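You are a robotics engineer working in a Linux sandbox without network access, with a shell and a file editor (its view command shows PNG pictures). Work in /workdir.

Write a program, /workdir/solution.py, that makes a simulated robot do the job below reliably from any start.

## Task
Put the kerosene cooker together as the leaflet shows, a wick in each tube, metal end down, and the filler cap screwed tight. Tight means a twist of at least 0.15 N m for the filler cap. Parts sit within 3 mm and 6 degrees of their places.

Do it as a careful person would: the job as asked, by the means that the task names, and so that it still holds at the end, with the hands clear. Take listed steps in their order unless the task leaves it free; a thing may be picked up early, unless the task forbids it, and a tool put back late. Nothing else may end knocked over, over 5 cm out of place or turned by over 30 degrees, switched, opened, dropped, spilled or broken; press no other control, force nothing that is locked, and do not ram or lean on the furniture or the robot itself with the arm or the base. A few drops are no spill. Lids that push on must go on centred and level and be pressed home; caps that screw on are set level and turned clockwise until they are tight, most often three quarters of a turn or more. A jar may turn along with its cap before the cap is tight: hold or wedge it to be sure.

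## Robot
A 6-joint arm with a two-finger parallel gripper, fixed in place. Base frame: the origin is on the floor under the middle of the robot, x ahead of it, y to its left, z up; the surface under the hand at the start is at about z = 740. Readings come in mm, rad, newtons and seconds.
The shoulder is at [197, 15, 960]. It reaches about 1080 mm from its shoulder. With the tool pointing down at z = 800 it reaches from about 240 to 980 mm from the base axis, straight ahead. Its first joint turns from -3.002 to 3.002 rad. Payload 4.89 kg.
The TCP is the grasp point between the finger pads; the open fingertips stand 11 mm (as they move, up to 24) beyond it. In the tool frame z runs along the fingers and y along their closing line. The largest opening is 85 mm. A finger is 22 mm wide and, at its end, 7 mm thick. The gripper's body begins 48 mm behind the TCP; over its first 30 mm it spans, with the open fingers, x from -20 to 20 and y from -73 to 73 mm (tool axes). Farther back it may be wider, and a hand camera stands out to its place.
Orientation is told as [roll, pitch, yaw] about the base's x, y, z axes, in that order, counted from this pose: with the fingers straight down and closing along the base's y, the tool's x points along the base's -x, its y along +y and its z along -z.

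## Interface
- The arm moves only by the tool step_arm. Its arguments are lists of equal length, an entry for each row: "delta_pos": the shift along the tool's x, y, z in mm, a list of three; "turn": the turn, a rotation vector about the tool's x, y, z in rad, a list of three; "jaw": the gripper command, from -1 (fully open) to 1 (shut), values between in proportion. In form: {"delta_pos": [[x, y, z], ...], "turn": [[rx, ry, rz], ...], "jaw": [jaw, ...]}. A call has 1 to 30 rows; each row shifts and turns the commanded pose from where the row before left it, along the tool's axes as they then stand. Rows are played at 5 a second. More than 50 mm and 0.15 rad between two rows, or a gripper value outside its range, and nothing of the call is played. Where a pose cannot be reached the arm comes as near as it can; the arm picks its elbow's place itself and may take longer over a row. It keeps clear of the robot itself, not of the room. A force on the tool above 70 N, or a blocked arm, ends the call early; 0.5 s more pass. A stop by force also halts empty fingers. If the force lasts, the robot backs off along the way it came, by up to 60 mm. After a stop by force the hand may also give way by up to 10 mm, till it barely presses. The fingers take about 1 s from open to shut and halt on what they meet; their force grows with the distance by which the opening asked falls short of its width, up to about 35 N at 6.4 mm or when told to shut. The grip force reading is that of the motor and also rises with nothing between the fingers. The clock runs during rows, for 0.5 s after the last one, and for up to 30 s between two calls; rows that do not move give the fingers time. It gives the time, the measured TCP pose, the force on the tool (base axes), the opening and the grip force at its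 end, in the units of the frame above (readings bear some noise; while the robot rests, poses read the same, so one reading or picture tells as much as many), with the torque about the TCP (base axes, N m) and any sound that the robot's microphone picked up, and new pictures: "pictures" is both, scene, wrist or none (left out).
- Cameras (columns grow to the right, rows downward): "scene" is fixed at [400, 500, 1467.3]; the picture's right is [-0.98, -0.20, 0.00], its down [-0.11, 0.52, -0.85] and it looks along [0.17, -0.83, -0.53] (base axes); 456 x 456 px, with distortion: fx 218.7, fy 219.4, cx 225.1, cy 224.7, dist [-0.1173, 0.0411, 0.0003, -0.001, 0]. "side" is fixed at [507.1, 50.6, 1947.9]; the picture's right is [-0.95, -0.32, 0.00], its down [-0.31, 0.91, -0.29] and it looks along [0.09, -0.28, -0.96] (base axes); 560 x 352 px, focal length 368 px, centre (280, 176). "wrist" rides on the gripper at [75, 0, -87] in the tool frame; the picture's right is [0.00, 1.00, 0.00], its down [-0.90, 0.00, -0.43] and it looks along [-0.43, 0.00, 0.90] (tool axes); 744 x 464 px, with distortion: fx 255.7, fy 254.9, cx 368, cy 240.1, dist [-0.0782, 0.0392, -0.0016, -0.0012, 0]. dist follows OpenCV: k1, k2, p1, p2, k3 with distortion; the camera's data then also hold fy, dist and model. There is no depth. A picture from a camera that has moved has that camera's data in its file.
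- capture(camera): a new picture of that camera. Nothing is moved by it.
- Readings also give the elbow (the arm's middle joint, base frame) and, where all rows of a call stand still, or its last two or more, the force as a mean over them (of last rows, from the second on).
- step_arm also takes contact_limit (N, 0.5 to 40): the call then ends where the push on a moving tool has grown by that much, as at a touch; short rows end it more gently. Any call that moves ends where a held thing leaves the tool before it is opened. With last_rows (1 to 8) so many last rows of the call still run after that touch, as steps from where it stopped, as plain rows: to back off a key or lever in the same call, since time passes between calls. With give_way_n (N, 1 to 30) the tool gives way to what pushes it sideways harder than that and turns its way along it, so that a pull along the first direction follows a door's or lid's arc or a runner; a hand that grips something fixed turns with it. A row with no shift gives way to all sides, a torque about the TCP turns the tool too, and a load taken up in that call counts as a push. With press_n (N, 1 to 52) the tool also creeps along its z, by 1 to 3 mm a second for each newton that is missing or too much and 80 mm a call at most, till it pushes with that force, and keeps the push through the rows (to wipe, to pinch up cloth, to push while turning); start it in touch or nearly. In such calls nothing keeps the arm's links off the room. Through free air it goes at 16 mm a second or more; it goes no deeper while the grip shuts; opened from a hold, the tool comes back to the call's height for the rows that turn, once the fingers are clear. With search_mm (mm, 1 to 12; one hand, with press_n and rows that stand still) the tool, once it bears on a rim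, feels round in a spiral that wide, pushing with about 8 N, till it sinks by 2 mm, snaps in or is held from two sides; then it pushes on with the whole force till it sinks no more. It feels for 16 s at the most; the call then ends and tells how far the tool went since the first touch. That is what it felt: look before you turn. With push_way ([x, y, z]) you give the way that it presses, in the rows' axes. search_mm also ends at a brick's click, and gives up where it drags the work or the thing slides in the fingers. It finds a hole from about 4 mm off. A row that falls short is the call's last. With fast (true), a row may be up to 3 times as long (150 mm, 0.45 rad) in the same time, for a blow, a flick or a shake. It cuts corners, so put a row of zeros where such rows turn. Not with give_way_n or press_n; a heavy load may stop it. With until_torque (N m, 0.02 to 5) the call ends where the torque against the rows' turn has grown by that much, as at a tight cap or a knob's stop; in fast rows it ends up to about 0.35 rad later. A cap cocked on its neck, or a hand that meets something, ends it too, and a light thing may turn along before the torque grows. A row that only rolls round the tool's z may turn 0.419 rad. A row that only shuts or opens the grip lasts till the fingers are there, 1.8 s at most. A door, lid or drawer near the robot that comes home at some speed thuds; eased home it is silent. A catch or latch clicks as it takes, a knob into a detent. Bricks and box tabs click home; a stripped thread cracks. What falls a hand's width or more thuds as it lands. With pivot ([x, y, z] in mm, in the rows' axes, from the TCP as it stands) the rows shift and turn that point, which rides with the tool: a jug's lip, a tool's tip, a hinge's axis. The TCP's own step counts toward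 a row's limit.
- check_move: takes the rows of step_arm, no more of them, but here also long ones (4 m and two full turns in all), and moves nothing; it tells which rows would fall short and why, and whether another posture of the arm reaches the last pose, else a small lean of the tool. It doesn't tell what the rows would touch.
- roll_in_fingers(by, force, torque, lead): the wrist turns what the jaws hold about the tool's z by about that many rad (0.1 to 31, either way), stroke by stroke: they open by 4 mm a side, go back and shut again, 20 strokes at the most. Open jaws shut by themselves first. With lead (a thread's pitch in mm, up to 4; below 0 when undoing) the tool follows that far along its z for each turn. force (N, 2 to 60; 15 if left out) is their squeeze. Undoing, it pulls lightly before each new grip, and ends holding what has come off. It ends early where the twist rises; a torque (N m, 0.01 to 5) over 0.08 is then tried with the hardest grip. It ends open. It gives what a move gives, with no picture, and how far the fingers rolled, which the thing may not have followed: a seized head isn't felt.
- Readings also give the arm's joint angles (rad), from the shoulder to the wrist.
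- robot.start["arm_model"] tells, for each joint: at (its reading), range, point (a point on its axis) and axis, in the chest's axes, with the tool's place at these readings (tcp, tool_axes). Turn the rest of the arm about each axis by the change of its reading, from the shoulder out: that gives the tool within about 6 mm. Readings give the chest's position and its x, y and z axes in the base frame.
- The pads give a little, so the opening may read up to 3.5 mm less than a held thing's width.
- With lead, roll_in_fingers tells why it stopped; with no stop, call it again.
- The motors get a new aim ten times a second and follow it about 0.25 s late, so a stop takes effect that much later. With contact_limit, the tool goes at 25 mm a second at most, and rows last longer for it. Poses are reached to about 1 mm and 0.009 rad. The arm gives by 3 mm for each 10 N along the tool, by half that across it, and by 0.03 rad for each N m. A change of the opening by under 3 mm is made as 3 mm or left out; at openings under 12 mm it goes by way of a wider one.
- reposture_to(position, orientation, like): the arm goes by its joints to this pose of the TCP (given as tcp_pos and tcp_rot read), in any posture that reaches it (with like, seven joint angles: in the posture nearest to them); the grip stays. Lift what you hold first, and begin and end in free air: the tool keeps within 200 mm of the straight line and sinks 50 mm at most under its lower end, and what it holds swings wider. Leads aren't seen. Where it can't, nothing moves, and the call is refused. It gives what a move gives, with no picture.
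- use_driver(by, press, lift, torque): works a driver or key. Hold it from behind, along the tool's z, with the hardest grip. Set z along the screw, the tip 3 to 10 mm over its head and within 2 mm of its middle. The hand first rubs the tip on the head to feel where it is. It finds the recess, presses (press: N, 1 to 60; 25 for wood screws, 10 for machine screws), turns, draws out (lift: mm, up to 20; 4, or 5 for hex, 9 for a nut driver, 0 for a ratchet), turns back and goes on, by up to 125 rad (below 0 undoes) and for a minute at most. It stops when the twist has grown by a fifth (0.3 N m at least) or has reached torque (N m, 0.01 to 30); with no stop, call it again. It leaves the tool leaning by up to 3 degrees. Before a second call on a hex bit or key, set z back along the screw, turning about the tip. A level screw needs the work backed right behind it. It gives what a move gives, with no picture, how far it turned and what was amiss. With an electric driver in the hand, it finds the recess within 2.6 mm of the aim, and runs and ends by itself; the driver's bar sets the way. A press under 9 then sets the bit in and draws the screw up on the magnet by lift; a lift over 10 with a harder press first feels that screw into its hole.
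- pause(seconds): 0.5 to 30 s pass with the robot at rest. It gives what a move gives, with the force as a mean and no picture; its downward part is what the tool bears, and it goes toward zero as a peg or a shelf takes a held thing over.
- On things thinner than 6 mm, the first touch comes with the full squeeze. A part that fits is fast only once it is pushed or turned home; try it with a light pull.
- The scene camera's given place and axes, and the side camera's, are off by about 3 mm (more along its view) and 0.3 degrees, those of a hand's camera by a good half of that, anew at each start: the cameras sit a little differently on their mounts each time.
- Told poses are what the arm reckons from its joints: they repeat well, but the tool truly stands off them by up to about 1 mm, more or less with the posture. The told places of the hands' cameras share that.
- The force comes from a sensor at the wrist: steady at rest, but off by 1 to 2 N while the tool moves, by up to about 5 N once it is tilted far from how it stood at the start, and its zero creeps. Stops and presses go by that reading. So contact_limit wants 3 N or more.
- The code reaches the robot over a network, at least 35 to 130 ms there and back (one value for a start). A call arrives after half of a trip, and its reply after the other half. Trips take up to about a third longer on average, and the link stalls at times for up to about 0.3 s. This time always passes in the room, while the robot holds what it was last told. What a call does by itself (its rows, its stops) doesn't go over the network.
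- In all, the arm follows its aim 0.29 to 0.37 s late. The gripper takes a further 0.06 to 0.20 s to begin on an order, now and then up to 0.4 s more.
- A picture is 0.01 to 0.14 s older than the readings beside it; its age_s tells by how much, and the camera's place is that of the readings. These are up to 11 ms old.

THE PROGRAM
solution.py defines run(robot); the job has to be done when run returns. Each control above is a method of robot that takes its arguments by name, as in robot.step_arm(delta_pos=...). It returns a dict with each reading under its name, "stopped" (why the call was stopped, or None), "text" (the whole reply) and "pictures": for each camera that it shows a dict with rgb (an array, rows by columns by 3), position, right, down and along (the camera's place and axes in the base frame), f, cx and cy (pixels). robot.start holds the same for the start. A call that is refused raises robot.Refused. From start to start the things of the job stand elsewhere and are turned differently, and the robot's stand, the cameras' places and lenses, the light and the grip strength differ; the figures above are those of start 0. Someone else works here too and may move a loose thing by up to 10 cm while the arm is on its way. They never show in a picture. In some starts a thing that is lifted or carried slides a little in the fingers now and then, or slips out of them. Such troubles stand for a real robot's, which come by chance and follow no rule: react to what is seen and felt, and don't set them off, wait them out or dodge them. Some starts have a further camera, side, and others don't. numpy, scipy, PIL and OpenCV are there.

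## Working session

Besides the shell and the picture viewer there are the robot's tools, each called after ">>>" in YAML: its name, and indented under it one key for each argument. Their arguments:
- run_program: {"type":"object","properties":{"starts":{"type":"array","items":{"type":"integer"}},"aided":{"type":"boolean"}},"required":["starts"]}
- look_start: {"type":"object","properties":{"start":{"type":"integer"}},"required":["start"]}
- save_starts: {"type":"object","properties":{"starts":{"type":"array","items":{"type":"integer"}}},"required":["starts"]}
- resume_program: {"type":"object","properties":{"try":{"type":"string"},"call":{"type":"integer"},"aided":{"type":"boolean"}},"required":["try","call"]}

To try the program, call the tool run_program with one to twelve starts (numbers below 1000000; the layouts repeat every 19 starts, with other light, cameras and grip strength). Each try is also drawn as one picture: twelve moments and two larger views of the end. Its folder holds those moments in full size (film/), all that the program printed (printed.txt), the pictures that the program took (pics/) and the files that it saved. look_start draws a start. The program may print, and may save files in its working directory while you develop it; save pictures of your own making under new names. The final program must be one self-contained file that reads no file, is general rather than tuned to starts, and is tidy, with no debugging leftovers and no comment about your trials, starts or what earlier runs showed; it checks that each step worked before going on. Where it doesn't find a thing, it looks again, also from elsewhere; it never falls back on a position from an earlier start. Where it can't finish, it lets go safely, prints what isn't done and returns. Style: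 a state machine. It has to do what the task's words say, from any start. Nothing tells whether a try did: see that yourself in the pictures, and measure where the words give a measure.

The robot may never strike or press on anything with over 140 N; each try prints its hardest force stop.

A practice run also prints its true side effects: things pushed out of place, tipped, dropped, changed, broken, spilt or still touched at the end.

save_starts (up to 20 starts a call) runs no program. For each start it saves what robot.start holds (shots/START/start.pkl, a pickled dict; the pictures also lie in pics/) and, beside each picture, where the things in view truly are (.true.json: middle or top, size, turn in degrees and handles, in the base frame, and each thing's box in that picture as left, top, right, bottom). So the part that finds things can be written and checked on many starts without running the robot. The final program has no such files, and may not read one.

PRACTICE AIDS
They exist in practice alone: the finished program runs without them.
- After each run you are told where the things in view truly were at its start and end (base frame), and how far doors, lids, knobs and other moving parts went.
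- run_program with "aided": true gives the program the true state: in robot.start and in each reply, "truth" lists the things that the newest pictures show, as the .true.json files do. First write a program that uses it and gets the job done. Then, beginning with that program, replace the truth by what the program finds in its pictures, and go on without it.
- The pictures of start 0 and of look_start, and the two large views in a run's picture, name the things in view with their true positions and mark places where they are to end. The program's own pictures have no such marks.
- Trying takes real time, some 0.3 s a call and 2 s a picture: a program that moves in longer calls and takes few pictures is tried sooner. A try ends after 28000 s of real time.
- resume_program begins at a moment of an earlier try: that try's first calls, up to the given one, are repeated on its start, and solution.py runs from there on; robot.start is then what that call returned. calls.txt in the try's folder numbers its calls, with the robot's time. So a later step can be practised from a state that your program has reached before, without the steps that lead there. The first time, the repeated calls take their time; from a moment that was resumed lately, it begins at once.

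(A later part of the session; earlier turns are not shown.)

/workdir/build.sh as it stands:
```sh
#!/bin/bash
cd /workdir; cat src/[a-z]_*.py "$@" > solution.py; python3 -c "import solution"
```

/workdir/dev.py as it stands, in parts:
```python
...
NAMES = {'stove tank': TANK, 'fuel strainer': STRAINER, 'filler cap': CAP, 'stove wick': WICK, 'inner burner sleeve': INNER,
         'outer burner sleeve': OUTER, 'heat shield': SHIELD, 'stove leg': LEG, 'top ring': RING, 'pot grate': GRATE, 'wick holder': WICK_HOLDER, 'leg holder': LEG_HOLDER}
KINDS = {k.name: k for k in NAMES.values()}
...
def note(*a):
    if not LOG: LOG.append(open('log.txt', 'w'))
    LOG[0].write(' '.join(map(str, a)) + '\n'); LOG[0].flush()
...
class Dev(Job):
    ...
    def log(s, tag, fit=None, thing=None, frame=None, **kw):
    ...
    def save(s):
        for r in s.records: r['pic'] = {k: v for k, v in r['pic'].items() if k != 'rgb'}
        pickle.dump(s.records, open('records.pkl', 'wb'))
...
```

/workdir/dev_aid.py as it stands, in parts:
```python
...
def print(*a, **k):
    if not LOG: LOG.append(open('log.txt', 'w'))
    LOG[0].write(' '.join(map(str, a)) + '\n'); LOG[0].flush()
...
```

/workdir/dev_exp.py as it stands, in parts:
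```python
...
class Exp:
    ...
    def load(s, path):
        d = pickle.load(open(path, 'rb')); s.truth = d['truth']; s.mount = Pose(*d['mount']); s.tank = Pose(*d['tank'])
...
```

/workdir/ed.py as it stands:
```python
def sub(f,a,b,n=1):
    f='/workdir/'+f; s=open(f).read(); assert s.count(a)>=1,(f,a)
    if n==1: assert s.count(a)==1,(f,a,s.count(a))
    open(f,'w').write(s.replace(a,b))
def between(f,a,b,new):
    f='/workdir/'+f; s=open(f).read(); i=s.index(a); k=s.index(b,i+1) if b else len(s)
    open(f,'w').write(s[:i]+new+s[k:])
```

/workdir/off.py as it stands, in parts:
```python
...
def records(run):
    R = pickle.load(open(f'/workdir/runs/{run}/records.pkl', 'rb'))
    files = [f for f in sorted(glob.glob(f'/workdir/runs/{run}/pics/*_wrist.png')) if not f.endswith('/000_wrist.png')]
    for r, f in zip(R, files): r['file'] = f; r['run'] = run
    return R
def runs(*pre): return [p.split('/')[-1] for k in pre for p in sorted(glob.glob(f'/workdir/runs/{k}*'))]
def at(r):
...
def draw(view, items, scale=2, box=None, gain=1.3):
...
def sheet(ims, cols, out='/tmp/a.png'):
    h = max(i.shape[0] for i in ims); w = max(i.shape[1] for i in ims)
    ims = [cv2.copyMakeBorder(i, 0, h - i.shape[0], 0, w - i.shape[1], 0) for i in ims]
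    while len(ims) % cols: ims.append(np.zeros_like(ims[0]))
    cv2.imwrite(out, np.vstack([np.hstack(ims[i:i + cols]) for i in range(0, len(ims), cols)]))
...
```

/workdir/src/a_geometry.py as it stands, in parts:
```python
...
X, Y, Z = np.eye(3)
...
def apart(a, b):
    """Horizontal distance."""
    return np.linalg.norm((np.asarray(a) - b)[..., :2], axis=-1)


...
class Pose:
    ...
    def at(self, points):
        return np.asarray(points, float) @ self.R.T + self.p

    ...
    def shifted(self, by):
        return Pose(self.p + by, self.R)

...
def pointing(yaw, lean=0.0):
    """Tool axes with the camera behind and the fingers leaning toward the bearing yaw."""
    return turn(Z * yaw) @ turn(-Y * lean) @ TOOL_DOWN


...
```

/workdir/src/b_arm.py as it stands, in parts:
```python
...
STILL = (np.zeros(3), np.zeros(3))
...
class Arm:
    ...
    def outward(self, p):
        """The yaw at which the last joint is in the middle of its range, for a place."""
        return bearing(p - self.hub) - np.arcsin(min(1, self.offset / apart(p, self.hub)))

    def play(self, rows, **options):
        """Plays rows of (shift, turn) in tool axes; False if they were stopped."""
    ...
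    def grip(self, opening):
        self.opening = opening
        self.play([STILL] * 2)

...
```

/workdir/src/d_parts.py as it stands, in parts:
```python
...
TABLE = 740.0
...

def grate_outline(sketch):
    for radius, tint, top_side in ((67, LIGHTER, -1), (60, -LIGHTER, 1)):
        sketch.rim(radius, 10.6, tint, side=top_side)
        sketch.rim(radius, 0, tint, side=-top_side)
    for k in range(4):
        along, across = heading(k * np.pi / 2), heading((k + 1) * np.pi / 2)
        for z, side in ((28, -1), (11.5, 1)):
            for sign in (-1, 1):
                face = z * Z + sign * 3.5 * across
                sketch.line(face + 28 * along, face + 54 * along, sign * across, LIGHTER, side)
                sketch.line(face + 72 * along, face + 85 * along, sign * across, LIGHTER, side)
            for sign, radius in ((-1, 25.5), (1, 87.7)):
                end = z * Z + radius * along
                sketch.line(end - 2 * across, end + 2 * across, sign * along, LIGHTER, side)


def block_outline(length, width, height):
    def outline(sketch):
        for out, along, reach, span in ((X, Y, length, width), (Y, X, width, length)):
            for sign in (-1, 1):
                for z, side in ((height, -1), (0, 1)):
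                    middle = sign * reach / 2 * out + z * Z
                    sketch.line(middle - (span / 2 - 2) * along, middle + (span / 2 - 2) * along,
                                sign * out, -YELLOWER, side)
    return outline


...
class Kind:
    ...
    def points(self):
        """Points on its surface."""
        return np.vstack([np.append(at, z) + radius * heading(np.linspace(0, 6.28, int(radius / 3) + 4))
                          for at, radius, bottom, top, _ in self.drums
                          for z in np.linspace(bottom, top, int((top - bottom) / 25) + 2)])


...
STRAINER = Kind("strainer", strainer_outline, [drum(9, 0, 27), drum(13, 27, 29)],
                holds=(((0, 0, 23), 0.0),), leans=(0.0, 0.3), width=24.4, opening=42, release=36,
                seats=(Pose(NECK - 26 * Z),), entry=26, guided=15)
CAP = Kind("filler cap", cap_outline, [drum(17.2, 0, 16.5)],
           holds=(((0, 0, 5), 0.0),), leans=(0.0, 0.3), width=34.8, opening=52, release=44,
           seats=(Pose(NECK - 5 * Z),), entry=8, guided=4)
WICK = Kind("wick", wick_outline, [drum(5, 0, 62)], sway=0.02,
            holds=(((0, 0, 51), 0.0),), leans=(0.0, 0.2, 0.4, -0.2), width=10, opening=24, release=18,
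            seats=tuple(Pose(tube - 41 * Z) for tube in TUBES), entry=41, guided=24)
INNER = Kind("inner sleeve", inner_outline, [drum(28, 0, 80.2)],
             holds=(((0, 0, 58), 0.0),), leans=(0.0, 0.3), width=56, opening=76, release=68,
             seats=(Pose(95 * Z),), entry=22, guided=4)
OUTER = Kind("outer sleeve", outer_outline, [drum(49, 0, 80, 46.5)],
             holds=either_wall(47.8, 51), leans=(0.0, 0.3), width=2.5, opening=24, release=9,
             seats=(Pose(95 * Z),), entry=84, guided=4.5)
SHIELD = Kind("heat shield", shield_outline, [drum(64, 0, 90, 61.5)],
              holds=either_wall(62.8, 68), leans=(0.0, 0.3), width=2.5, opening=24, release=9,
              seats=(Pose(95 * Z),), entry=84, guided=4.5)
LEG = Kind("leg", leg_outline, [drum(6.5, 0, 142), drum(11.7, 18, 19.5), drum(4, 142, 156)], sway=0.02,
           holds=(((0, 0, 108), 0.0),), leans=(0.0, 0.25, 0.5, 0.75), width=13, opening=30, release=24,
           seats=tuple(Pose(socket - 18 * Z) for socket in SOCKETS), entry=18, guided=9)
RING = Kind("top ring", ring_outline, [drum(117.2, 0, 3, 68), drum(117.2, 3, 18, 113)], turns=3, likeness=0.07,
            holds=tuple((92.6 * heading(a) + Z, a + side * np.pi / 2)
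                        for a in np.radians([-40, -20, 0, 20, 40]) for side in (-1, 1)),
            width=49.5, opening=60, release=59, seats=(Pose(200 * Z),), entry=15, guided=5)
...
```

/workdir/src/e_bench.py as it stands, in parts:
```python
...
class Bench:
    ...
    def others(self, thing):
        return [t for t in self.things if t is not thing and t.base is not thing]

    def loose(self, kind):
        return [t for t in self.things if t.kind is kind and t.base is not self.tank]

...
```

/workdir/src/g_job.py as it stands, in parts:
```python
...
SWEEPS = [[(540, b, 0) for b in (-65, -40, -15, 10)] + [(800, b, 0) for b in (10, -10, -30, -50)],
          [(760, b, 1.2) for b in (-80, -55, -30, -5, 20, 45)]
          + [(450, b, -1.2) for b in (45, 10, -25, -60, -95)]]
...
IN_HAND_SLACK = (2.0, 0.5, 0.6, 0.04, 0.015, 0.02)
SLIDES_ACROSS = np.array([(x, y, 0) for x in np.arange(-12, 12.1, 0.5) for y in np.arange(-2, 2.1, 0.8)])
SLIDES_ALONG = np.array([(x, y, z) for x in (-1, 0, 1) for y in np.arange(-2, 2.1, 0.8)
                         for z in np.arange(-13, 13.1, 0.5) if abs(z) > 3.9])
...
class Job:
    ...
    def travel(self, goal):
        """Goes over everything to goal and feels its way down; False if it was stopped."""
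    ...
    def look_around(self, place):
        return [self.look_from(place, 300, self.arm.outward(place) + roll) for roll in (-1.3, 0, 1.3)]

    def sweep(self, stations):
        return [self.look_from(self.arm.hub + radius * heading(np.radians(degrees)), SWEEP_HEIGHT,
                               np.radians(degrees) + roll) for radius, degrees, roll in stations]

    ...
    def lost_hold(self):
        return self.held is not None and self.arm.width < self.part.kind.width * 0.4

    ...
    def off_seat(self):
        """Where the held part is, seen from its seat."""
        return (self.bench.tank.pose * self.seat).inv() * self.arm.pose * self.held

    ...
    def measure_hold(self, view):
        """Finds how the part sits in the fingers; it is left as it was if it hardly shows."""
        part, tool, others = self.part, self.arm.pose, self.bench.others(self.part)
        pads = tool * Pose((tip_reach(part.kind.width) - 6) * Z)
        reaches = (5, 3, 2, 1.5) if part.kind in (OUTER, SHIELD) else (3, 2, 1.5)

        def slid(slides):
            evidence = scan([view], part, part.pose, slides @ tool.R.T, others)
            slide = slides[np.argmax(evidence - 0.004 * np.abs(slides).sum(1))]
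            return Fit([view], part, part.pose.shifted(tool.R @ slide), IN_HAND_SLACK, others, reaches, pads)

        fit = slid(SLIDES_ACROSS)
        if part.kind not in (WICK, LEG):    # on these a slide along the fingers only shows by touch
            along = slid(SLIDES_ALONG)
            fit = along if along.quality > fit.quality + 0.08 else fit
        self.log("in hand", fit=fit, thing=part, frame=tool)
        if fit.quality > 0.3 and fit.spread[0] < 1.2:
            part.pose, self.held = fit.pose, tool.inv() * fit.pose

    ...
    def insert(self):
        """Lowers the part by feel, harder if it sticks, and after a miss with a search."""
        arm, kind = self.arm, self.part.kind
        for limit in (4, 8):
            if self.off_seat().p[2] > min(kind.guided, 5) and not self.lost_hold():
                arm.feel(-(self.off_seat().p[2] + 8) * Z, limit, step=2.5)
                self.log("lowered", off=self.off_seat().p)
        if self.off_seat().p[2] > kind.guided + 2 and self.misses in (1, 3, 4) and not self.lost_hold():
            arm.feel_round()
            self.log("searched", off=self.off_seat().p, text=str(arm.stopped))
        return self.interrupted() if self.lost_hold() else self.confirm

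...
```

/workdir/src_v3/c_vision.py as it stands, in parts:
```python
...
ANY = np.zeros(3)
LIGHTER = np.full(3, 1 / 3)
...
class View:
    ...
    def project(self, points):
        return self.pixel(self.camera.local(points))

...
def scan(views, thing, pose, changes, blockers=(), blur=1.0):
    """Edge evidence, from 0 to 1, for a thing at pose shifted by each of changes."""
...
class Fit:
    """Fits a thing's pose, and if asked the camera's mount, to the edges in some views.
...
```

View /tmp/a.png

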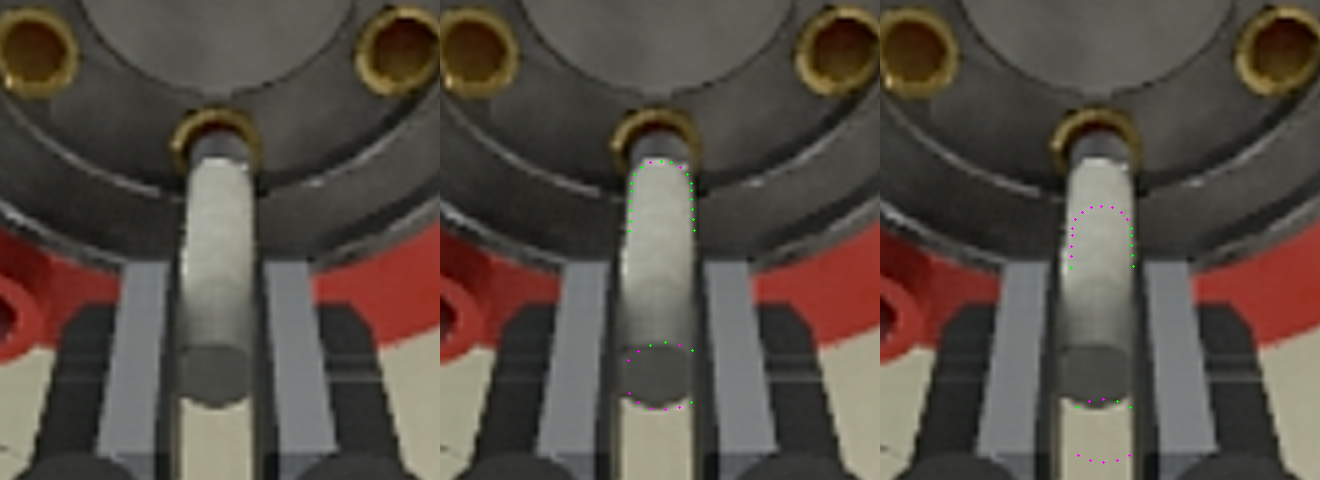

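View /tmp/b.png

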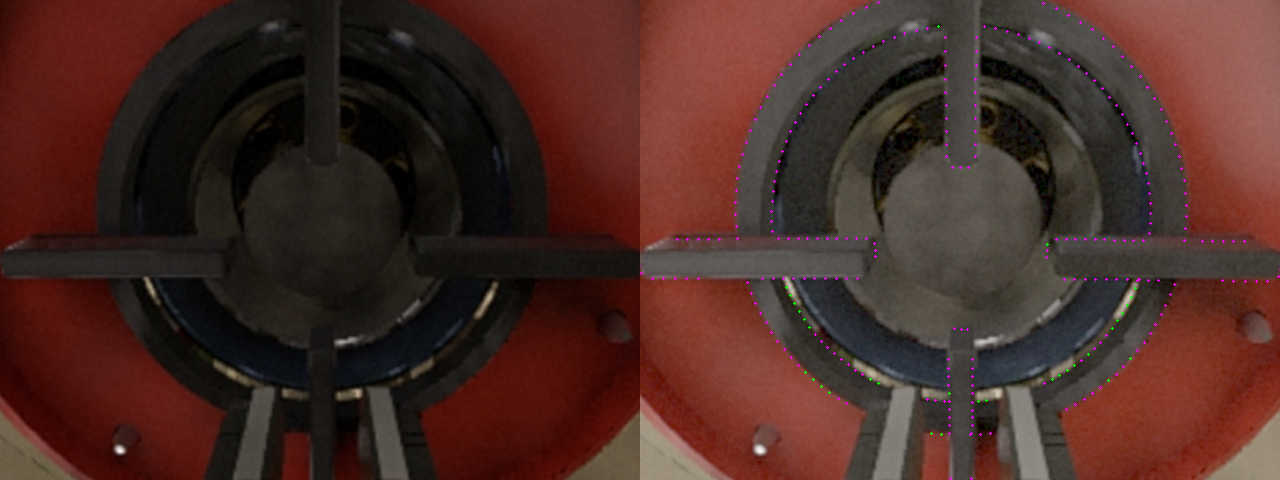

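```bash
cd /workdir
cat t_hold.py; cat > /tmp/p.py <<'E'
import sys; sys.path.insert(0,'/workdir')
from ed import *
f='src/g_job.py'
between(f, "        def slid(slides):", '        self.log("in hand"', '''        starts = [np.zeros(3)]
        # On wicks and legs a slide along the fingers only shows by touch.
        for slides in [SLIDES_ACROSS] + [SLIDES_ALONG] * (part.kind not in (WICK, LEG)):
            evidence = scan([view], part, part.pose, slides @ tool.R.T, others)
            for _ in range(3):
                starts.append(slides[evidence.argmax()])
                evidence[np.linalg.norm(slides - starts[-1], axis=1) < 3] = -1

        def merit(fit):
            slide = np.abs((fit.pose.p - part.pose.p) @ tool.R)
            return fit.quality - 0.06 * (slide[0] > 3) - 0.1 * (slide[2] > 3)

        fit = max((Fit([view], part, part.pose.shifted(tool.R @ start), IN_HAND_SLACK, others, reaches, pads)
                   for start in starts), key=merit)
''')
sub(f, "        if self.off_seat().p[2] > kind.guided + 2 and self.misses in (1, 3, 4) and not self.lost_hold():",
"""        stuck = self.off_seat().p[2] > kind.guided and not self.lost_hold()
        if stuck and (kind in (OUTER, SHIELD) or self.misses in (1, 3, 4)):""")
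f='src/d_parts.py'
sub(f, "((67, LIGHTER, -1), (60, -LIGHTER, 1))", "((67, X, -1), (60, ANY, 1))")
s=open('/workdir/'+f).read()
a=s.index('def grate_outline'); b=s.index('def block_outline')
s=s[:a]+s[a:b].replace('LIGHTER','X')+s[b:]
open('/workdir/'+f,'w').write(s)
E
python3 t_hold.py 014 015 2>&1 | tail -14 | cut -c1-200; python3 /tmp/p.py && ./build.sh dev.py && python3 t_hold.py 014 015 2>&1 | tail -14 | cut -c1-200; cat t_chk.py
```

```text
from off import *
from multiprocessing import Pool
def one(r):
    j, v = at(r); p0 = j.part.pose; R = j.arm.pose.R
    j.measure_hold(v); fit = j.logged[-1][1]['fit']; j.measure_tank(v)
    o = err(j, j.bench.tank); o = o if o is not None and np.linalg.norm(o) < 5 else np.zeros(3)
    e = err(j, j.part)
    if e is None: return None
    return j.part.kind.name, r['run'], r['n'], fit.quality, fit.count, (j.part.pose.p - p0.p) @ R, (e - o) @ R, np.degrees(j.part.pose.tilt), j.nearest(j.part)['tilt'], j.logged[-1][1]['fit'].quality, ''
if __name__ == '__main__':
    out = [o for o in Pool(2).map(one, list(first_aims(*sys.argv[1:]))) if o]
    for k in KINDS:
        L = [o for o in out if o[0] == k]
        if not L: continue
        E = np.array([o[6] for o in L]); q = np.array([o[3] for o in L])
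        print(k, len(L), 'q min/med %.2f %.2f' % (q.min(), np.median(q)), 'err med', np.median(E, 0), 'sd', E.std(0), 'tankq %.2f' % min(o[9] for o in L))
        for o in L:
            if np.linalg.norm(o[6]) > 2.6 or np.linalg.norm(o[5]) > 4: print('    ', o[1], o[2], 'q %.2f n %d' % o[3:5], 'moved', o[5], 'err', o[6], 'tilt %.1f' % o[7], o[8], o[10])
Traceback (most recent call last):
  File "/workdir/t_hold.py", line 11, in <module>
    out = [o for o in Pool(2).map(one, list(first_aims(*sys.argv[1:]))) if o]
                                       ~~~~^^^^^^^^^^^^^^^^^^^^^^^^^^^
  File "/workdir/off.py", line 48, in first_aims
    R = records(run)
  File "/workdir/off.py", line 9, in records
    R = pickle.load(open(f'/workdir/runs/{run}/records.pkl', 'rb'))
                    ~~~~^^^^^^^^^^^^^^^^^^^^^^^^^^^^^^^^^^^^^^^^^^
FileNotFoundError: [Errno 2] No such file or directory: '/workdir/runs/014_start25/records.pkl'
Traceback (most recent call last):
  File "/workdir/t_hold.py", line 11, in <module>
    out = [o for o in Pool(2).map(one, list(first_aims(*sys.argv[1:]))) if o]
                                       ~~~~^^^^^^^^^^^^^^^^^^^^^^^^^^^
  File "/workdir/off.py", line 48, in first_aims
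    R = records(run)
  File "/workdir/off.py", line 9, in records
    R = pickle.load(open(f'/workdir/runs/{run}/records.pkl', 'rb'))
                    ~~~~^^^^^^^^^^^^^^^^^^^^^^^^^^^^^^^^^^^^^^^^^^
FileNotFoundError: [Errno 2] No such file or directory: '/workdir/runs/014_start25/records.pkl'
from off import *
from multiprocessing import Pool
def one(r):
    j, v = at(r)
    if r['by'] == 'locate':
        j.look = lambda: v; j.locate(); fit = [k['fit'] for a, k in j.logged if 'fit' in k][-1]; ok = True; tq = 1
    else:
        j.measure_tank(v); tq = j.logged[-1][1]['fit'].quality; ok = j.seated([v]); fit = j.logged[-1][1]['fit']
    o = err(j, j.bench.tank); o = o if o is not None and np.linalg.norm(o) < 5 else np.zeros(3)
    e = err(j, j.part, fit.pose)
    if e is None or np.linalg.norm(e) > 30: return None
    return j.part.kind.name, r['run'], r['n'], fit.quality, ok, (e - o) @ j.arm.pose.R, fit.pose.p - j.part.pose.p, np.degrees(fit.pose.tilt), tq
if __name__ == '__main__':
    R = [r for run in runs(*sys.argv[2:]) for r in records(run) if r['by'] == sys.argv[1]]
    out = [o for o in Pool(2).map(one, R) if o]
    for k in KINDS:
        L = [o for o in out if o[0] == k]
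        if not L: continue
        E = np.array([o[5] for o in L]); q = np.array([o[3] for o in L])
        print(k, len(L), 'q min/med %.2f %.2f' % (q.min(), np.median(q)), 'err med', np.median(E, 0), 'sd', E.std(0), 'tankq %.2f' % min(o[8] for o in L))
        for o in L:
            if not o[4] or o[3] < .36: print('    ', o[1], o[2], 'q %.2f' % o[3], 'off', o[6], 'err', o[5], 'tilt %.1f' % o[7])
```

```bash
cd /workdir && sed -i "s#for p in sorted(glob.glob(f'/workdir/runs/{k}\*'))\]#for p in sorted(glob.glob(f'/workdir/runs/{k}*')) if os.path.exists(p + '/records.pkl')]#" off.py && python3 t_hold.py 014 015 2>&1 | cut -c1-160; python3 t_chk.py check 014 015 | grep -A4 "^grate"; python3 t_chk.py locate 014 015 | grep -A4 "^grate"
```

```text
strainer 16 q min/med 0.53 0.65 err med [ 0.3 -0.1 -0.5] sd [0.5 0.4 0.9] tankq 0.66
     014_start37 40 q 0.68 n 39 moved [-3.4 -0.6 -0.2] err [ 1.8  0.2 -3.9] tilt 0.6 1 
filler cap 4 q min/med 0.32 0.44 err med [ 0.7 -0.  -0.8] sd [0.1 0.2 0.6] tankq 0.72
     014_start37 72 q 0.38 n 59 moved [-1.  -0.5  5.5] err [ 0.7  0.  -1.9] tilt 0.8 0 
wick 90 q min/med 0.55 0.78 err med [-0.  -0.1 -0.5] sd [0.5 0.4 0.4] tankq 0.67
     014_start30 188 q 0.70 n 38 moved [-5.8 -2.2 -0.2] err [-0.7  0.6 -1. ] tilt 0.9 1 
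inner sleeve 15 q min/med 0.72 0.87 err med [ 0.1 -0.3 -0.5] sd [0.6 0.3 0.3] tankq 0.70
outer sleeve 15 q min/med 0.75 0.79 err med [-0.2 -0.   0.1] sd [0.5 0.3 0.4] tankq 0.71
heat shield 15 q min/med 0.81 0.90 err med [-0.1 -0.3 -0.1] sd [0.6 0.3 0.5] tankq 0.52
     014_start19 243 q 0.90 n 191 moved [0.7 1.5 7. ] err [ 0.5 -0.3 -0.3] tilt 1.0 1 
     015_start54 285 q 0.81 n 195 moved [ 0.1 -0.1  8. ] err [-0.  -0.3 -0.5] tilt 0.6 1 
leg 45 q min/med 0.40 0.61 err med [ 1.2 -0.2 -0.3] sd [1.3 0.8 0.5] tankq 0.54
     014_start27 300 q 0.50 n 100 moved [-0.9 -0.9 -0.1] err [4.  0.6 0.1] tilt 0.8 0 
     015_start42 395 q 0.61 n 79 moved [ 0.3  0.6 -0.1] err [ 2.1 -0.1 -2.4] tilt 0.3 1 
top ring 16 q min/med 0.50 0.61 err med [ 1.   0.  -0.2] sd [0.9 1.1 0.9] tankq 0.13
     015_start46 354 q 0.68 n 127 moved [-1.1  1.7  1.5] err [ 2.6  2.2 -0.5] tilt 1.5 1 
grate 15 q min/med 0.46 0.72 err med [ 0.4 -0.5 -0. ] sd [0.4 0.6 0.7] tankq 0.37
     014_start35 429 q 0.46 n 142 moved [ 1.  -1.   0.7] err [0.4 1.3 2.3] tilt 1.2 4 
grate 15 q min/med 0.50 0.55 err med [ 0.1 -0.4  0.4] sd [0.7 0.7 0.6] tankq 0.35
grate 15 q min/med 0.69 0.76 err med [-0.  -0.8 -0. ] sd [0.8 0.7 0. ] tankq 1.00
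```

```bash
cd /workdir && cat > dev_drop.py <<'E'


class Drop(Dev):
    """Practice only: lets parts fall on their way to the tank and photographs them."""
    def __init__(s, robot):
        Dev.__init__(s, robot); s.to_do = [STRAINER, CAP, WICK, WICK, LEG, INNER, OUTER]
        s.rng = np.random.default_rng(int(abs(s.arm.pose.p[0]) * 977) % 100000); s.places = []
    def choose(s):
        if not s.to_do:
            s.sweep(SWEEPS[0]); return None
        s.stuck = s.bench.loose(RING)
        return Dev.choose(s)
    def carry(s):
        arm, b, kind = s.arm, s.bench, s.part.kind
        pts = np.vstack([t.pose.at(t.kind.points()) for t in b.others(s.part)] + [p[None] for p in s.places])
        hull = cv2.convexHull(np.vstack([t.pose.p for t in b.things])[:, :2].astype(np.float32))
        C = np.c_[s.rng.uniform(300, 900, 400), s.rng.uniform(-700, 100, 400), np.full(400, TABLE)]
        C = [c for c in C if cv2.pointPolygonTest(hull, tuple(c[:2]), True) > 10 and apart(c, arm.hub) < 800]
        c = max(C, key=lambda c: min(apart(pts, c).min(), 75) + s.rng.uniform(0, 20))
        lean = s.rng.uniform(0.2, 0.8)
        tool = Pose(c + Z * 200, pointing(arm.outward(c) + s.rng.uniform(-1, 1), lean))
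        low = (tool * s.held).at(kind.points())[:, 2].min()
        mid = (tool * s.held).at(kind.height / 2 * Z)
        tool = tool.shifted([*(c - mid)[:2], TABLE + s.rng.uniform(70, 120) - low])
        s.travel(tool); arm.grip(85); arm.play([STILL] * 8)
        s.held = None; b.things.remove(s.part); s.places.append(c); s.to_do.pop(0)
        s.look_around(c)
        T = [t for r in s.records[-3:] for t in r['truth'] if NAMES.get(t['name']) is kind]
        t = min(T, key=lambda t: apart(t['centre'], c) - 500 * (t['tilt'] > 5)) if T else None
        note('dropped', kind.name, 'at', c, 'lean %.2f' % lean, '->', t and (np.array(t['centre']) - c, 'tilt', t['tilt'], 'yaw', t['yaw'], t['foot_top_z']))
        if t: s.places[-1] = np.array(t['centre'])
        s.part = None
        return s.choose
def run(robot):
    j = Drop(robot)
    try: j.run()
    finally: j.save()
E
./build.sh dev.py dev_drop.py; python3 -c "
import pickle; R=pickle.load(open('runs/015_start53/records.pkl','rb')); print([t for r in R if r['n']==67 for t in r['truth'] if 'cap' in t['name']])"
```

```text
[{'name': 'filler cap', 'centre': [641.0, -122.0, 748.0], 'size': [35.0, 35.0, 17.0], 'yaw': 64.0, 'tilt': 180, 'foot_top_z': [740.0, 757.0]}]
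```

>>> run_program:
  starts: [60,62,66,68,71,74]
  aided: true

```text
start 60: the program ran to its end; ended at 449 s after 201 calls; force stops 0; side effects: none; picture: runs/016_start60/film.png
truly, at the start (base frame, mm): stove tank middle [679.0, -219.0, 791.0], turned -137.0 degrees; stove wick middle [683.0, 41.0, 777.0], turned -144.0 degrees; stove wick middle [655.0, 21.0, 777.0], turned -144.0 degrees; stove wick middle [627.0, 1.0, 777.0], turned -144.0 degrees; stove wick middle [600.0, -19.0, 777.0], turned -144.0 degrees; stove wick middle [572.0, -38.0, 777.0], turned -144.0 degrees; stove wick middle [544.0, -58.0, 777.0], turned -144.0 degrees; inner burner sleeve middle [609.0, -421.0, 782.0], turned 33.0 degrees; outer burner sleeve middle [433.0, -298.0, 780.0], turned -139.0 degrees; heat shield middle [257.0, -437.0, 785.0], turned -135.0 degrees; stove leg middle [867.0, 215.0, 828.0], turned -147.0 degrees; stove leg middle [830.0, 191.0, 828.0], turned -147.0 degrees; stove leg middle [792.0, 166.0, 828.0], turned -147.0 degrees; top ring middle [945.0, 27.0, 749.0], turned 48.0 degrees; pot grate middle [452.0, -555.0, 754.0], turned -6.0 degrees; fuel strainer middle [551.0, -386.0, 754.0], turned 146.0 degrees
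truly, at the end (base frame, mm): stove tank middle [679.0, -219.0, 791.0], turned -137.0 degrees; inner burner sleeve middle [466.0, -418.0, 767.0], turned -154.0 degrees; outer burner sleeve middle [433.0, -289.0, 780.0], turned -140.0 degrees; heat shield middle [257.0, -437.0, 785.0], turned -135.0 degrees; stove leg middle [867.0, 215.0, 828.0], turned -147.0 degrees; stove leg middle [830.0, 191.0, 828.0], turned -147.0 degrees; stove leg middle [645.0, 12.0, 773.0], turned -135.0 degrees; top ring middle [945.0, 27.0, 749.0], turned 48.0 degrees; pot grate middle [452.0, -555.0, 754.0], turned -6.0 degrees; fuel strainer middle [411.0, -433.0, 751.0], turned -16.0 degrees; filler cap middle [524.0, -215.0, 748.0], turned -3.0 degrees

start 62: the program ran to its end; ended at 393 s after 168 calls; force stops 0; side effects: none; picture: runs/016_start62/film.png
truly, at the start (base frame, mm): stove tank middle [710.0, -202.0, 791.0], turned -139.0 degrees; stove wick middle [769.0, 107.0, 777.0], turned -132.0 degrees; stove wick middle [746.0, 82.0, 777.0], turned -132.0 degrees; stove wick middle [723.0, 57.0, 777.0], turned -132.0 degrees; stove wick middle [700.0, 32.0, 777.0], turned -132.0 degrees; stove wick middle [677.0, 7.0, 777.0], turned -132.0 degrees; stove wick middle [655.0, -18.0, 777.0], turned -132.0 degrees; inner burner sleeve middle [603.0, -395.0, 782.0], turned -91.0 degrees; outer burner sleeve middle [425.0, -183.0, 780.0], turned -94.0 degrees; heat shield middle [324.0, -411.0, 785.0], turned 173.0 degrees; stove leg middle [929.0, 269.0, 828.0], turned -150.0 degrees; stove leg middle [890.0, 247.0, 828.0], turned -150.0 degrees; stove leg middle [851.0, 225.0, 828.0], turned -150.0 degrees; top ring middle [957.0, 18.0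, 749.0], turned -52.0 degrees; pot grate middle [501.0, -560.0, 754.0], turned -73.0 degrees; fuel strainer middle [618.0, -61.0, 754.0], turned -74.0 degrees
truly, at the end (base frame, mm): stove tank middle [779.0, -221.0, 791.0], turned -138.0 degrees; stove wick middle [769.0, 107.0, 777.0], turned -132.0 degrees; stove wick middle [746.0, 82.0, 777.0], turned -132.0 degrees; stove wick middle [723.0, 57.0, 777.0], turned -132.0 degrees; stove wick middle [473.0, -317.0, 771.0], turned 172.0 degrees; inner burner sleeve middle [563.0, -153.0, 768.0], turned -141.0 degrees; outer burner sleeve middle [600.0, -431.0, 789.0], turned -108.0 degrees; heat shield middle [324.0, -411.0, 785.0], turned 173.0 degrees; stove leg middle [929.0, 269.0, 828.0], turned -150.0 degrees; stove leg middle [890.0, 247.0, 828.0], turned -150.0 degrees; stove leg middle [524.0, -222.0, 750.0], turned -136.0 degrees; top ring middle [957.0, 18.0, 749.0], turned -52.0 degrees; pot grate middle [501.0, -560.0, 754.0], turned -73.0 degrees; fuel strainer middle [506.0, -474.0, 751.0], turned 37.0 degrees; filler cap middle [558.0, -374.0, 748.0], turned -127.0 degrees

start 66: the program ran to its end; ended at 406 s after 168 calls; force stops 0; side effects: none; picture: runs/016_start66/film.png
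truly, at the start (base frame, mm): stove tank middle [669.0, -283.0, 791.0], turned -132.0 degrees; stove wick middle [567.0, -107.0, 777.0], turned -136.0 degrees; inner burner sleeve middle [521.0, -489.0, 782.0], turned -51.0 degrees; outer burner sleeve middle [378.0, -383.0, 780.0], turned -163.0 degrees; heat shield middle [246.0, -523.0, 785.0], turned -18.0 degrees; stove leg middle [822.0, 148.0, 828.0], turned -130.0 degrees; stove leg middle [793.0, 114.0, 828.0], turned -130.0 degrees; stove leg middle [764.0, 79.0, 828.0], turned -130.0 degrees; top ring middle [912.0, -103.0, 749.0], turned -36.0 degrees; pot grate middle [605.0, -662.0, 754.0], turned 38.0 degrees; fuel strainer middle [482.0, -348.0, 754.0], turned -145.0 degrees; filler cap middle [463.0, -213.0, 748.0], turned -163.0 degrees; wick holder middle [628.0, -47.0, 753.0], turned -136.0 degrees
truly, at the end (base frame, mm): stove tank middle [669.0, -283.0, 791.0], turned -132.0 degrees; stove wick middle [474.0, -272.0, 771.0], turned 82.0 degrees; stove wick middle [419.0, -572.0, 771.0], turned 132.0 degrees; inner burner sleeve middle [458.0, -481.0, 768.0], turned 69.0 degrees; outer burner sleeve middle [826.0, 31.0, 795.0], turned 139.0 degrees; heat shield middle [246.0, -523.0, 785.0], turned -18.0 degrees; stove leg middle [822.0, 148.0, 828.0], turned -130.0 degrees; stove leg middle [793.0, 114.0, 828.0], turned -130.0 degrees; stove leg middle [587.0, -395.0, 750.0], turned -106.0 degrees; top ring middle [912.0, -103.0, 749.0], turned -36.0 degrees; pot grate middle [605.0, -662.0, 754.0], turned 38.0 degrees; fuel strainer middle [503.0, -694.0, 754.0], turned 5.0 degrees; filler cap middle [700.0, -512.0, 748.0], turned -7.0 degrees

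start 68: the program ran to its end; ended at 412 s after 168 calls; force stops 0; side effects: none; picture: runs/016_start68/film.png
truly, at the start (base frame, mm): stove tank middle [733.0, -176.0, 791.0], turned 124.0 degrees; stove wick middle [803.0, 167.0, 777.0], turned -136.0 degrees; stove wick middle [779.0, 143.0, 777.0], turned -136.0 degrees; stove wick middle [705.0, 73.0, 777.0], turned -136.0 degrees; stove wick middle [680.0, 49.0, 777.0], turned -136.0 degrees; inner burner sleeve middle [684.0, -451.0, 782.0], turned -157.0 degrees; outer burner sleeve middle [434.0, -274.0, 780.0], turned -7.0 degrees; heat shield middle [334.0, -455.0, 785.0], turned -163.0 degrees; stove leg middle [925.0, 276.0, 828.0], turned -134.0 degrees; stove leg middle [893.0, 244.0, 828.0], turned -134.0 degrees; stove leg middle [862.0, 212.0, 828.0], turned -134.0 degrees; top ring middle [965.0, 31.0, 749.0], turned -66.0 degrees; pot grate middle [551.0, -588.0, 754.0], turned 11.0 degrees; fuel strainer middle [509.0, -150.0, 754.0], turned -47.0 degrees; filler cap middle [517.0, -393.0, 748.0], turned -84.0 degrees
truly, at the end (base frame, mm): stove tank middle [733.0, -176.0, 791.0], turned 124.0 degrees; stove wick middle [575.0, -338.0, 771.0], turned 134.0 degrees; stove wick middle [483.0, -415.0, 745.0], turned 98.0 degrees; inner burner sleeve middle [615.0, -396.0, 768.0], turned -112.0 degrees; outer burner sleeve middle [479.0, -293.0, 780.0], turned 47.0 degrees; heat shield middle [334.0, -455.0, 785.0], turned -163.0 degrees; stove leg middle [925.0, 276.0, 828.0], turned -134.0 degrees; stove leg middle [893.0, 244.0, 828.0], turned -134.0 degrees; stove leg middle [580.0, -272.0, 750.0], turned -155.0 degrees; top ring middle [965.0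, 31.0, 749.0], turned -66.0 degrees; pot grate middle [551.0, -588.0, 754.0], turned 11.0 degrees; fuel strainer middle [564.0, -173.0, 751.0], turned 91.0 degrees; filler cap middle [659.0, -513.0, 748.0], turned -103.0 degrees

start 71: the program ran to its end; ended at 409 s after 171 calls; force stops 0; side effects: none; picture: runs/016_start71/film.png
truly, at the start (base frame, mm): stove tank middle [694.0, -201.0, 791.0], turned -133.0 degrees; stove wick middle [774.0, 147.0, 777.0], turned -138.0 degrees; stove wick middle [749.0, 125.0, 777.0], turned -138.0 degrees; stove wick middle [724.0, 102.0, 777.0], turned -138.0 degrees; stove wick middle [699.0, 79.0, 777.0], turned -138.0 degrees; inner burner sleeve middle [554.0, -389.0, 782.0], turned 44.0 degrees; outer burner sleeve middle [454.0, -341.0, 780.0], turned -141.0 degrees; heat shield middle [354.0, -464.0, 785.0], turned -146.0 degrees; stove leg middle [881.0, 251.0, 828.0], turned -139.0 degrees; stove leg middle [847.0, 222.0, 828.0], turned -139.0 degrees; stove leg middle [812.0, 192.0, 828.0], turned -139.0 degrees; top ring middle [946.0, 26.0, 749.0], turned -118.0 degrees; pot grate middle [672.0, -571.0, 754.0], turned -1.0 degrees; fuel strainer middle [577.0, -74.0, 754.0], turned 125.0 degrees; filler cap middle [458.0, -187.0, 748.0], turned -131.0 degrees; wick holder middle [711.0, 90.0, 753.0], turned -138.0 degrees
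truly, at the end (base frame, mm): stove tank middle [777.0, -238.0, 791.0], turned -133.0 degrees; stove wick middle [606.0, -209.0, 771.0], turned -143.0 degrees; stove wick middle [732.0, -425.0, 745.0], turned -129.0 degrees; inner burner sleeve middle [537.0, -430.0, 782.0], turned -4.0 degrees; outer burner sleeve middle [623.0, -437.0, 780.0], turned -138.0 degrees; heat shield middle [351.0, -464.0, 785.0], turned -147.0 degrees; stove leg middle [881.0, 251.0, 828.0], turned -139.0 degrees; stove leg middle [847.0, 222.0, 828.0], turned -139.0 degrees; stove leg middle [471.0, -484.0, 791.0], turned -178.0 degrees; top ring middle [946.0, 26.0, 749.0], turned -118.0 degrees; pot grate middle [672.0, -571.0, 754.0], turned -1.0 degrees; fuel strainer middle [512.0, -578.0, 751.0], turned 160.0 degrees; filler cap middle [747.0, -485.0, 748.0], turned -166.0 degrees

start 74: the program ran to its end; ended at 384 s after 169 calls; force stops 0; side effects: none; picture: runs/016_start74/film.png
truly, at the start (base frame, mm): stove tank middle [622.0, -260.0, 791.0], turned -132.0 degrees; stove wick middle [700.0, 57.0, 777.0], turned -134.0 degrees; stove wick middle [677.0, 32.0, 777.0], turned -134.0 degrees; stove wick middle [653.0, 8.0, 777.0], turned -134.0 degrees; stove wick middle [629.0, -16.0, 777.0], turned -134.0 degrees; stove wick middle [605.0, -41.0, 777.0], turned -134.0 degrees; stove wick middle [582.0, -65.0, 777.0], turned -134.0 degrees; inner burner sleeve middle [511.0, -440.0, 782.0], turned -142.0 degrees; outer burner sleeve middle [377.0, -401.0, 780.0], turned 4.0 degrees; heat shield middle [294.0, -546.0, 785.0], turned -128.0 degrees; stove leg middle [784.0, 177.0, 828.0], turned -133.0 degrees; stove leg middle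 [753.0, 145.0, 828.0], turned -133.0 degrees; stove leg middle [723.0, 112.0, 828.0], turned -133.0 degrees; top ring middle [850.0, -59.0, 749.0], turned -124.0 degrees; pot grate middle [556.0, -637.0, 754.0], turned 152.0 degrees; fuel strainer middle [515.0, -55.0, 754.0], turned 52.0 degrees
truly, at the end (base frame, mm): stove tank middle [622.0, -260.0, 791.0], turned -132.0 degrees; stove wick middle [700.0, 57.0, 777.0], turned -134.0 degrees; stove wick middle [677.0, 32.0, 777.0], turned -134.0 degrees; stove wick middle [653.0, 8.0, 777.0], turned -134.0 degrees; stove wick middle [629.0, -16.0, 777.0], turned -134.0 degrees; stove wick middle [810.0, -72.0, 771.0], turned -130.0 degrees; stove wick middle [403.0, -514.0, 745.0], turned 60.0 degrees; inner burner sleeve middle [460.0, -515.0, 768.0], turned -27.0 degrees; outer burner sleeve middle [538.0, -424.0, 780.0], turned -25.0 degrees; heat shield middle [294.0, -546.0, 785.0], turned -128.0 degrees; stove leg middle [784.0, 177.0, 828.0], turned -133.0 degrees; stove leg middle [753.0, 145.0, 828.0], turned -133.0 degrees; stove leg middle [374.0, -321.0, 750.0], turned -101.0 degrees; top ring middle [850.0, -59.0, 749.0], turned -124.0 degrees; pot grate middle [556.0, -637.0, 754.0], turned 152.0 degrees; fuel strainer middle [914.0, 3.0, 755.0], turned 98.0 degrees
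```

```bash
cd /workdir; for s in 60 62 66 68 71 74; do echo "== $s"; grep "dropped\|!!\|found tank" runs/016_start$s/log.txt | sed 's/array//; s/ at \[[^]]*\]//' | cut -c1-130; done
```

```text
== 60
dropped strainer lean 0.55 -> (([ 15.8, -10.7,  11. ]), 'tilt', 85, 'yaw', -16.0, [733.0, 769.0])
dropped filler cap lean 0.27 -> None
dropped wick lean 0.38 -> (([-6.3, 11.6, 31. ]), 'tilt', 0, 'yaw', 126.0, [740.0, 802.0])
dropped wick lean 0.26 -> (([-3.9,  6.2, 31. ]), 'tilt', 0, 'yaw', 166.0, [740.0, 802.0])
dropped leg lean 0.51 -> (([-64.3,  56.9,  33. ]), 'tilt', 90, 'yaw', -135.0, [759.0, 787.0])
 121  293.4 !! the hand met something p [ 609.2 -419.5  847.5] F [-1.1  0.6  5.5] w 22.7 g 0.1
 143  331.9 found tank by [ 0.2  0.1 -0. ]
 143  331.9 !! the inner sleeve slipped out p [ 573.5 -612.1 1067.5] F [-0.1  0.7 -0.3] w 0.0 g 18.5
dropped inner sleeve lean 0.66 -> (([-90.3, -36.1,  27. ]), 'tilt', 90, 'yaw', -154.0, [735.0, 800.0])
dropped outer sleeve lean 0.22 -> (([  3.7, -17.6,  40. ]), 'tilt', 0, 'yaw', -140.0, [740.0, 820.0])
== 62
dropped strainer lean 0.26 -> (([ 26.9, -61.4,  11. ]), 'tilt', 85, 'yaw', 50.0, [733.0, 769.0])
dropped filler cap lean 0.39 -> (([ 51.1, -33.2,   8. ]), 'tilt', 180, 'yaw', -127.0, [740.0, 757.0])
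dropped wick lean 0.31 -> (([-4.3, -3. , 31. ]), 'tilt', 0, 'yaw', 172.0, [740.0, 802.0])
dropped wick lean 0.44 -> (([ 2.1, 10.5, 31. ]), 'tilt', 0, 'yaw', 67.0, [740.0, 802.0])
dropped leg lean 0.34 -> (([-31.6,  93.6,  10. ]), 'tilt', 92, 'yaw', -136.0, [733.0, 766.0])
dropped inner sleeve lean 0.34 -> (([ 32.1, -40.3,  28. ]), 'tilt', 90, 'yaw', -141.0, [731.0, 805.0])
dropped outer sleeve lean 0.29 -> (([115.8, -31.7,  49. ]), 'tilt', 90, 'yaw', -108.0, [720.0, 857.0])
== 66
dropped strainer lean 0.66 -> (([ 106.9, -135.9,   14. ]), 'tilt', 180, 'yaw', 5.0, [740.0, 769.0])
dropped filler cap lean 0.46 -> (([69.3, 14. ,  8. ]), 'tilt', 180, 'yaw', -7.0, [740.0, 757.0])
dropped wick lean 0.34 -> (([-5.4,  6.4, 31. ]), 'tilt', 0, 'yaw', 132.0, [740.0, 802.0])
dropped wick lean 0.33 -> (([ 0.9,  8.2, 31. ]), 'tilt', 0, 'yaw', 82.0, [740.0, 802.0])
dropped leg lean 0.48 -> (([-52.3,  87.2,  10. ]), 'tilt', 92, 'yaw', -106.0, [731.0, 768.0])
dropped inner sleeve lean 0.66 -> (([-30.9,  12.4,  28. ]), 'tilt', 90, 'yaw', 69.0, [739.0, 797.0])
dropped outer sleeve lean 0.62 -> (([102.9, 126.7,  55. ]), 'tilt', 79, 'yaw', 139.0, [734.0, 856.0])
== 68
dropped strainer lean 0.43 -> (([ 33., -16.,  11.]), 'tilt', 85, 'yaw', 91.0, [733.0, 769.0])
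dropped filler cap lean 0.60 -> (([ 86.9, -89.1,   8. ]), 'tilt', 0, 'yaw', -103.0, [740.0, 757.0])
dropped wick lean 0.73 -> (([-43.1,  -4.1,   5. ]), 'tilt', 90, 'yaw', 98.0, [740.0, 750.0])
dropped wick lean 0.31 -> (([-100.3,  -69.4,    5. ]), 'tilt', 90, 'yaw', 98.0, [740.0, 750.0])
dropped leg lean 0.39 -> (([-27.2,  87.8,  10. ]), 'tilt', 92, 'yaw', -155.0, [731.0, 768.0])
dropped inner sleeve lean 0.44 -> (([ 74.8, -27.9,  28. ]), 'tilt', 90, 'yaw', -112.0, [739.0, 798.0])
dropped outer sleeve lean 0.39 -> (([ 23.4, -25.2,  40. ]), 'tilt', 0, 'yaw', 47.0, [740.0, 820.0])
== 71
dropped strainer lean 0.22 -> (([-22.3, -91.7,  11. ]), 'tilt', 85, 'yaw', 160.0, [733.0, 769.0])
dropped filler cap lean 0.38 -> (([ 16.9, -66.8,   8. ]), 'tilt', 180, 'yaw', -166.0, [740.0, 757.0])
dropped wick lean 0.50 -> (([-21.9,  -0.6,  31. ]), 'tilt', 0, 'yaw', 151.0, [740.0, 802.0])
dropped wick lean 0.48 -> (([176. , 101.3,  31. ]), 'tilt', 0, 'yaw', 151.0, [740.0, 802.0])
dropped leg lean 0.39 -> (([-63.9,   0.2,  51. ]), 'tilt', 53, 'yaw', -178.0, [734.0, 847.0])
dropped inner sleeve lean 0.23 -> (([-5.6, -9.8, 42. ]), 'tilt', 0, 'yaw', -1.0, [740.0, 824.0])
dropped outer sleeve lean 0.49 -> (([ -7., -42.,  40.]), 'tilt', 0, 'yaw', -138.0, [740.0, 820.0])
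== 74
dropped strainer lean 0.27 -> (([94.7, 65.1, 15. ]), 'tilt', 85, 'yaw', 98.0, [737.0, 773.0])
dropped filler cap lean 0.78 -> None
dropped wick lean 0.40 -> (([ 7.3, 10.2, 31. ]), 'tilt', 0, 'yaw', 40.0, [740.0, 802.0])
dropped wick lean 0.77 -> (([-11.5,  -5.9,  31. ]), 'tilt', 0, 'yaw', -130.0, [740.0, 802.0])
dropped leg lean 0.40 -> (([-99.7,  36.2,  10. ]), 'tilt', 92, 'yaw', -101.0, [732.0, 768.0])
dropped inner sleeve lean 0.36 -> (([-51.4, -68. ,  28. ]), 'tilt', 90, 'yaw', -27.0, [729.0, 806.0])
dropped outer sleeve lean 0.41 -> (([ 72.6, -43.4,  40. ]), 'tilt', 0, 'yaw', -25.0, [740.0, 820.0])
```

```bash
cd /workdir && awk '($1>=112 && $1<=160)' runs/016_start60/log.txt | cut -c1-150 | head; cat > t_tum.py <<'E'
from off import *
def samples(*pre):
    """(run, three records, truth) of each drop"""
    for run in runs(*pre):
        R = records(run); L = [l for l in open(f'/workdir/runs/{run}/log.txt') if l.startswith('dropped')]
        n = [len(r['state']['to_do']) for r in R]
        ends = [i for i in range(1, len(R)) if n[i] < n[i - 1]]
        for i, l in zip(ends, L):
            name = l[8:l.index(' at ')]; c = np.array(l[l.index('[') + 1:l.index(']')].split(), float)
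            T = [t for r in R[i:i + 3] for t in r['truth'] if NAMES.get(t['name']) is KINDS[name] and not (t['tilt'] < 5 and t['foot_top_z'][0] > 744)]
            t = min(T, key=lambda t: apart(t['centre'], c) - 500 * (t['tilt'] > 5 and name != 'wick')) if T else None
            yield run, R[i:i + 3], KINDS[name], c, t
if __name__ == '__main__':
    ims = []
    for run, R, kind, c, t in samples('016_start62', '016_start68', '016_start66'):
        if t and (t['tilt'] > 5 or kind is CAP) and len(ims) < 45 and not (run.endswith('66') and kind not in (STRAINER,)):
            for r in R[::2]:
                j, v = at(r); u = v.project(np.array(t['centre'])); h = max(kind.height, 2 * kind.radius) * 0.45 + 12
                im = draw(v, [], 105 / h, (u[0] - h, u[1] - h, u[0] + h, u[1] + h), 1.2)
                cv2.putText(im, f"{kind.name[:6]} {t['tilt']}", (2, 12), 0, .45, (0, 0, 255)); ims.append(im)
    sheet(ims, 6)
E
python3 t_tum.py
```

```text
 113  274.6 choose inner sleeve cost 0.04 lean 0.0 roll 0.02
 116  284.0 locate q 0.99 n 70 sx 0.1 d [0.  0.7 0. ] r [-0.  0. -0.] | true-fit [ 0.3 -1.1  1.9] tilt 0 (0.0) z [740.0, 824.0]
 119  289.1 down p [ 608.8 -419.3  818.3] F [-0.2  0.9 -0.8] w 76.5 g 0.0 err [0.1 0.6 0.6]
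 120  291.3 shut p [ 608.8 -419.4  818.5] F [-0.2  1.3  1.9] w 55.7 g 22.5
 121  293.4 !! the hand met something p [ 609.2 -419.5  847.5] F [-1.1  0.6  5.5] w 22.7 g 0.1
 143  331.9 found tank at [ 678.8 -217.8  740. ] by [ 0.2  0.1 -0. ]
 143  331.9 !! the inner sleeve slipped out p [ 573.5 -612.1 1067.5] F [-0.1  0.7 -0.3] w 0.0 g 18.5
 150  348.9 found inner sleeve at [ 610.3 -418.1  740. ] by [1.6 1.8 0. ]
 150  348.9 choose inner sleeve cost 0.04 lean 0.0 roll 0.03
 153  357.6 locate q 1.00 n 70 sx 0.1 d [ 0.3  0.  -0. ] r [-0. -0.  0.] | true-fit [ 0.4 -0.9  1.9] tilt 0 (0.0) z [740.0, 824.0]
```

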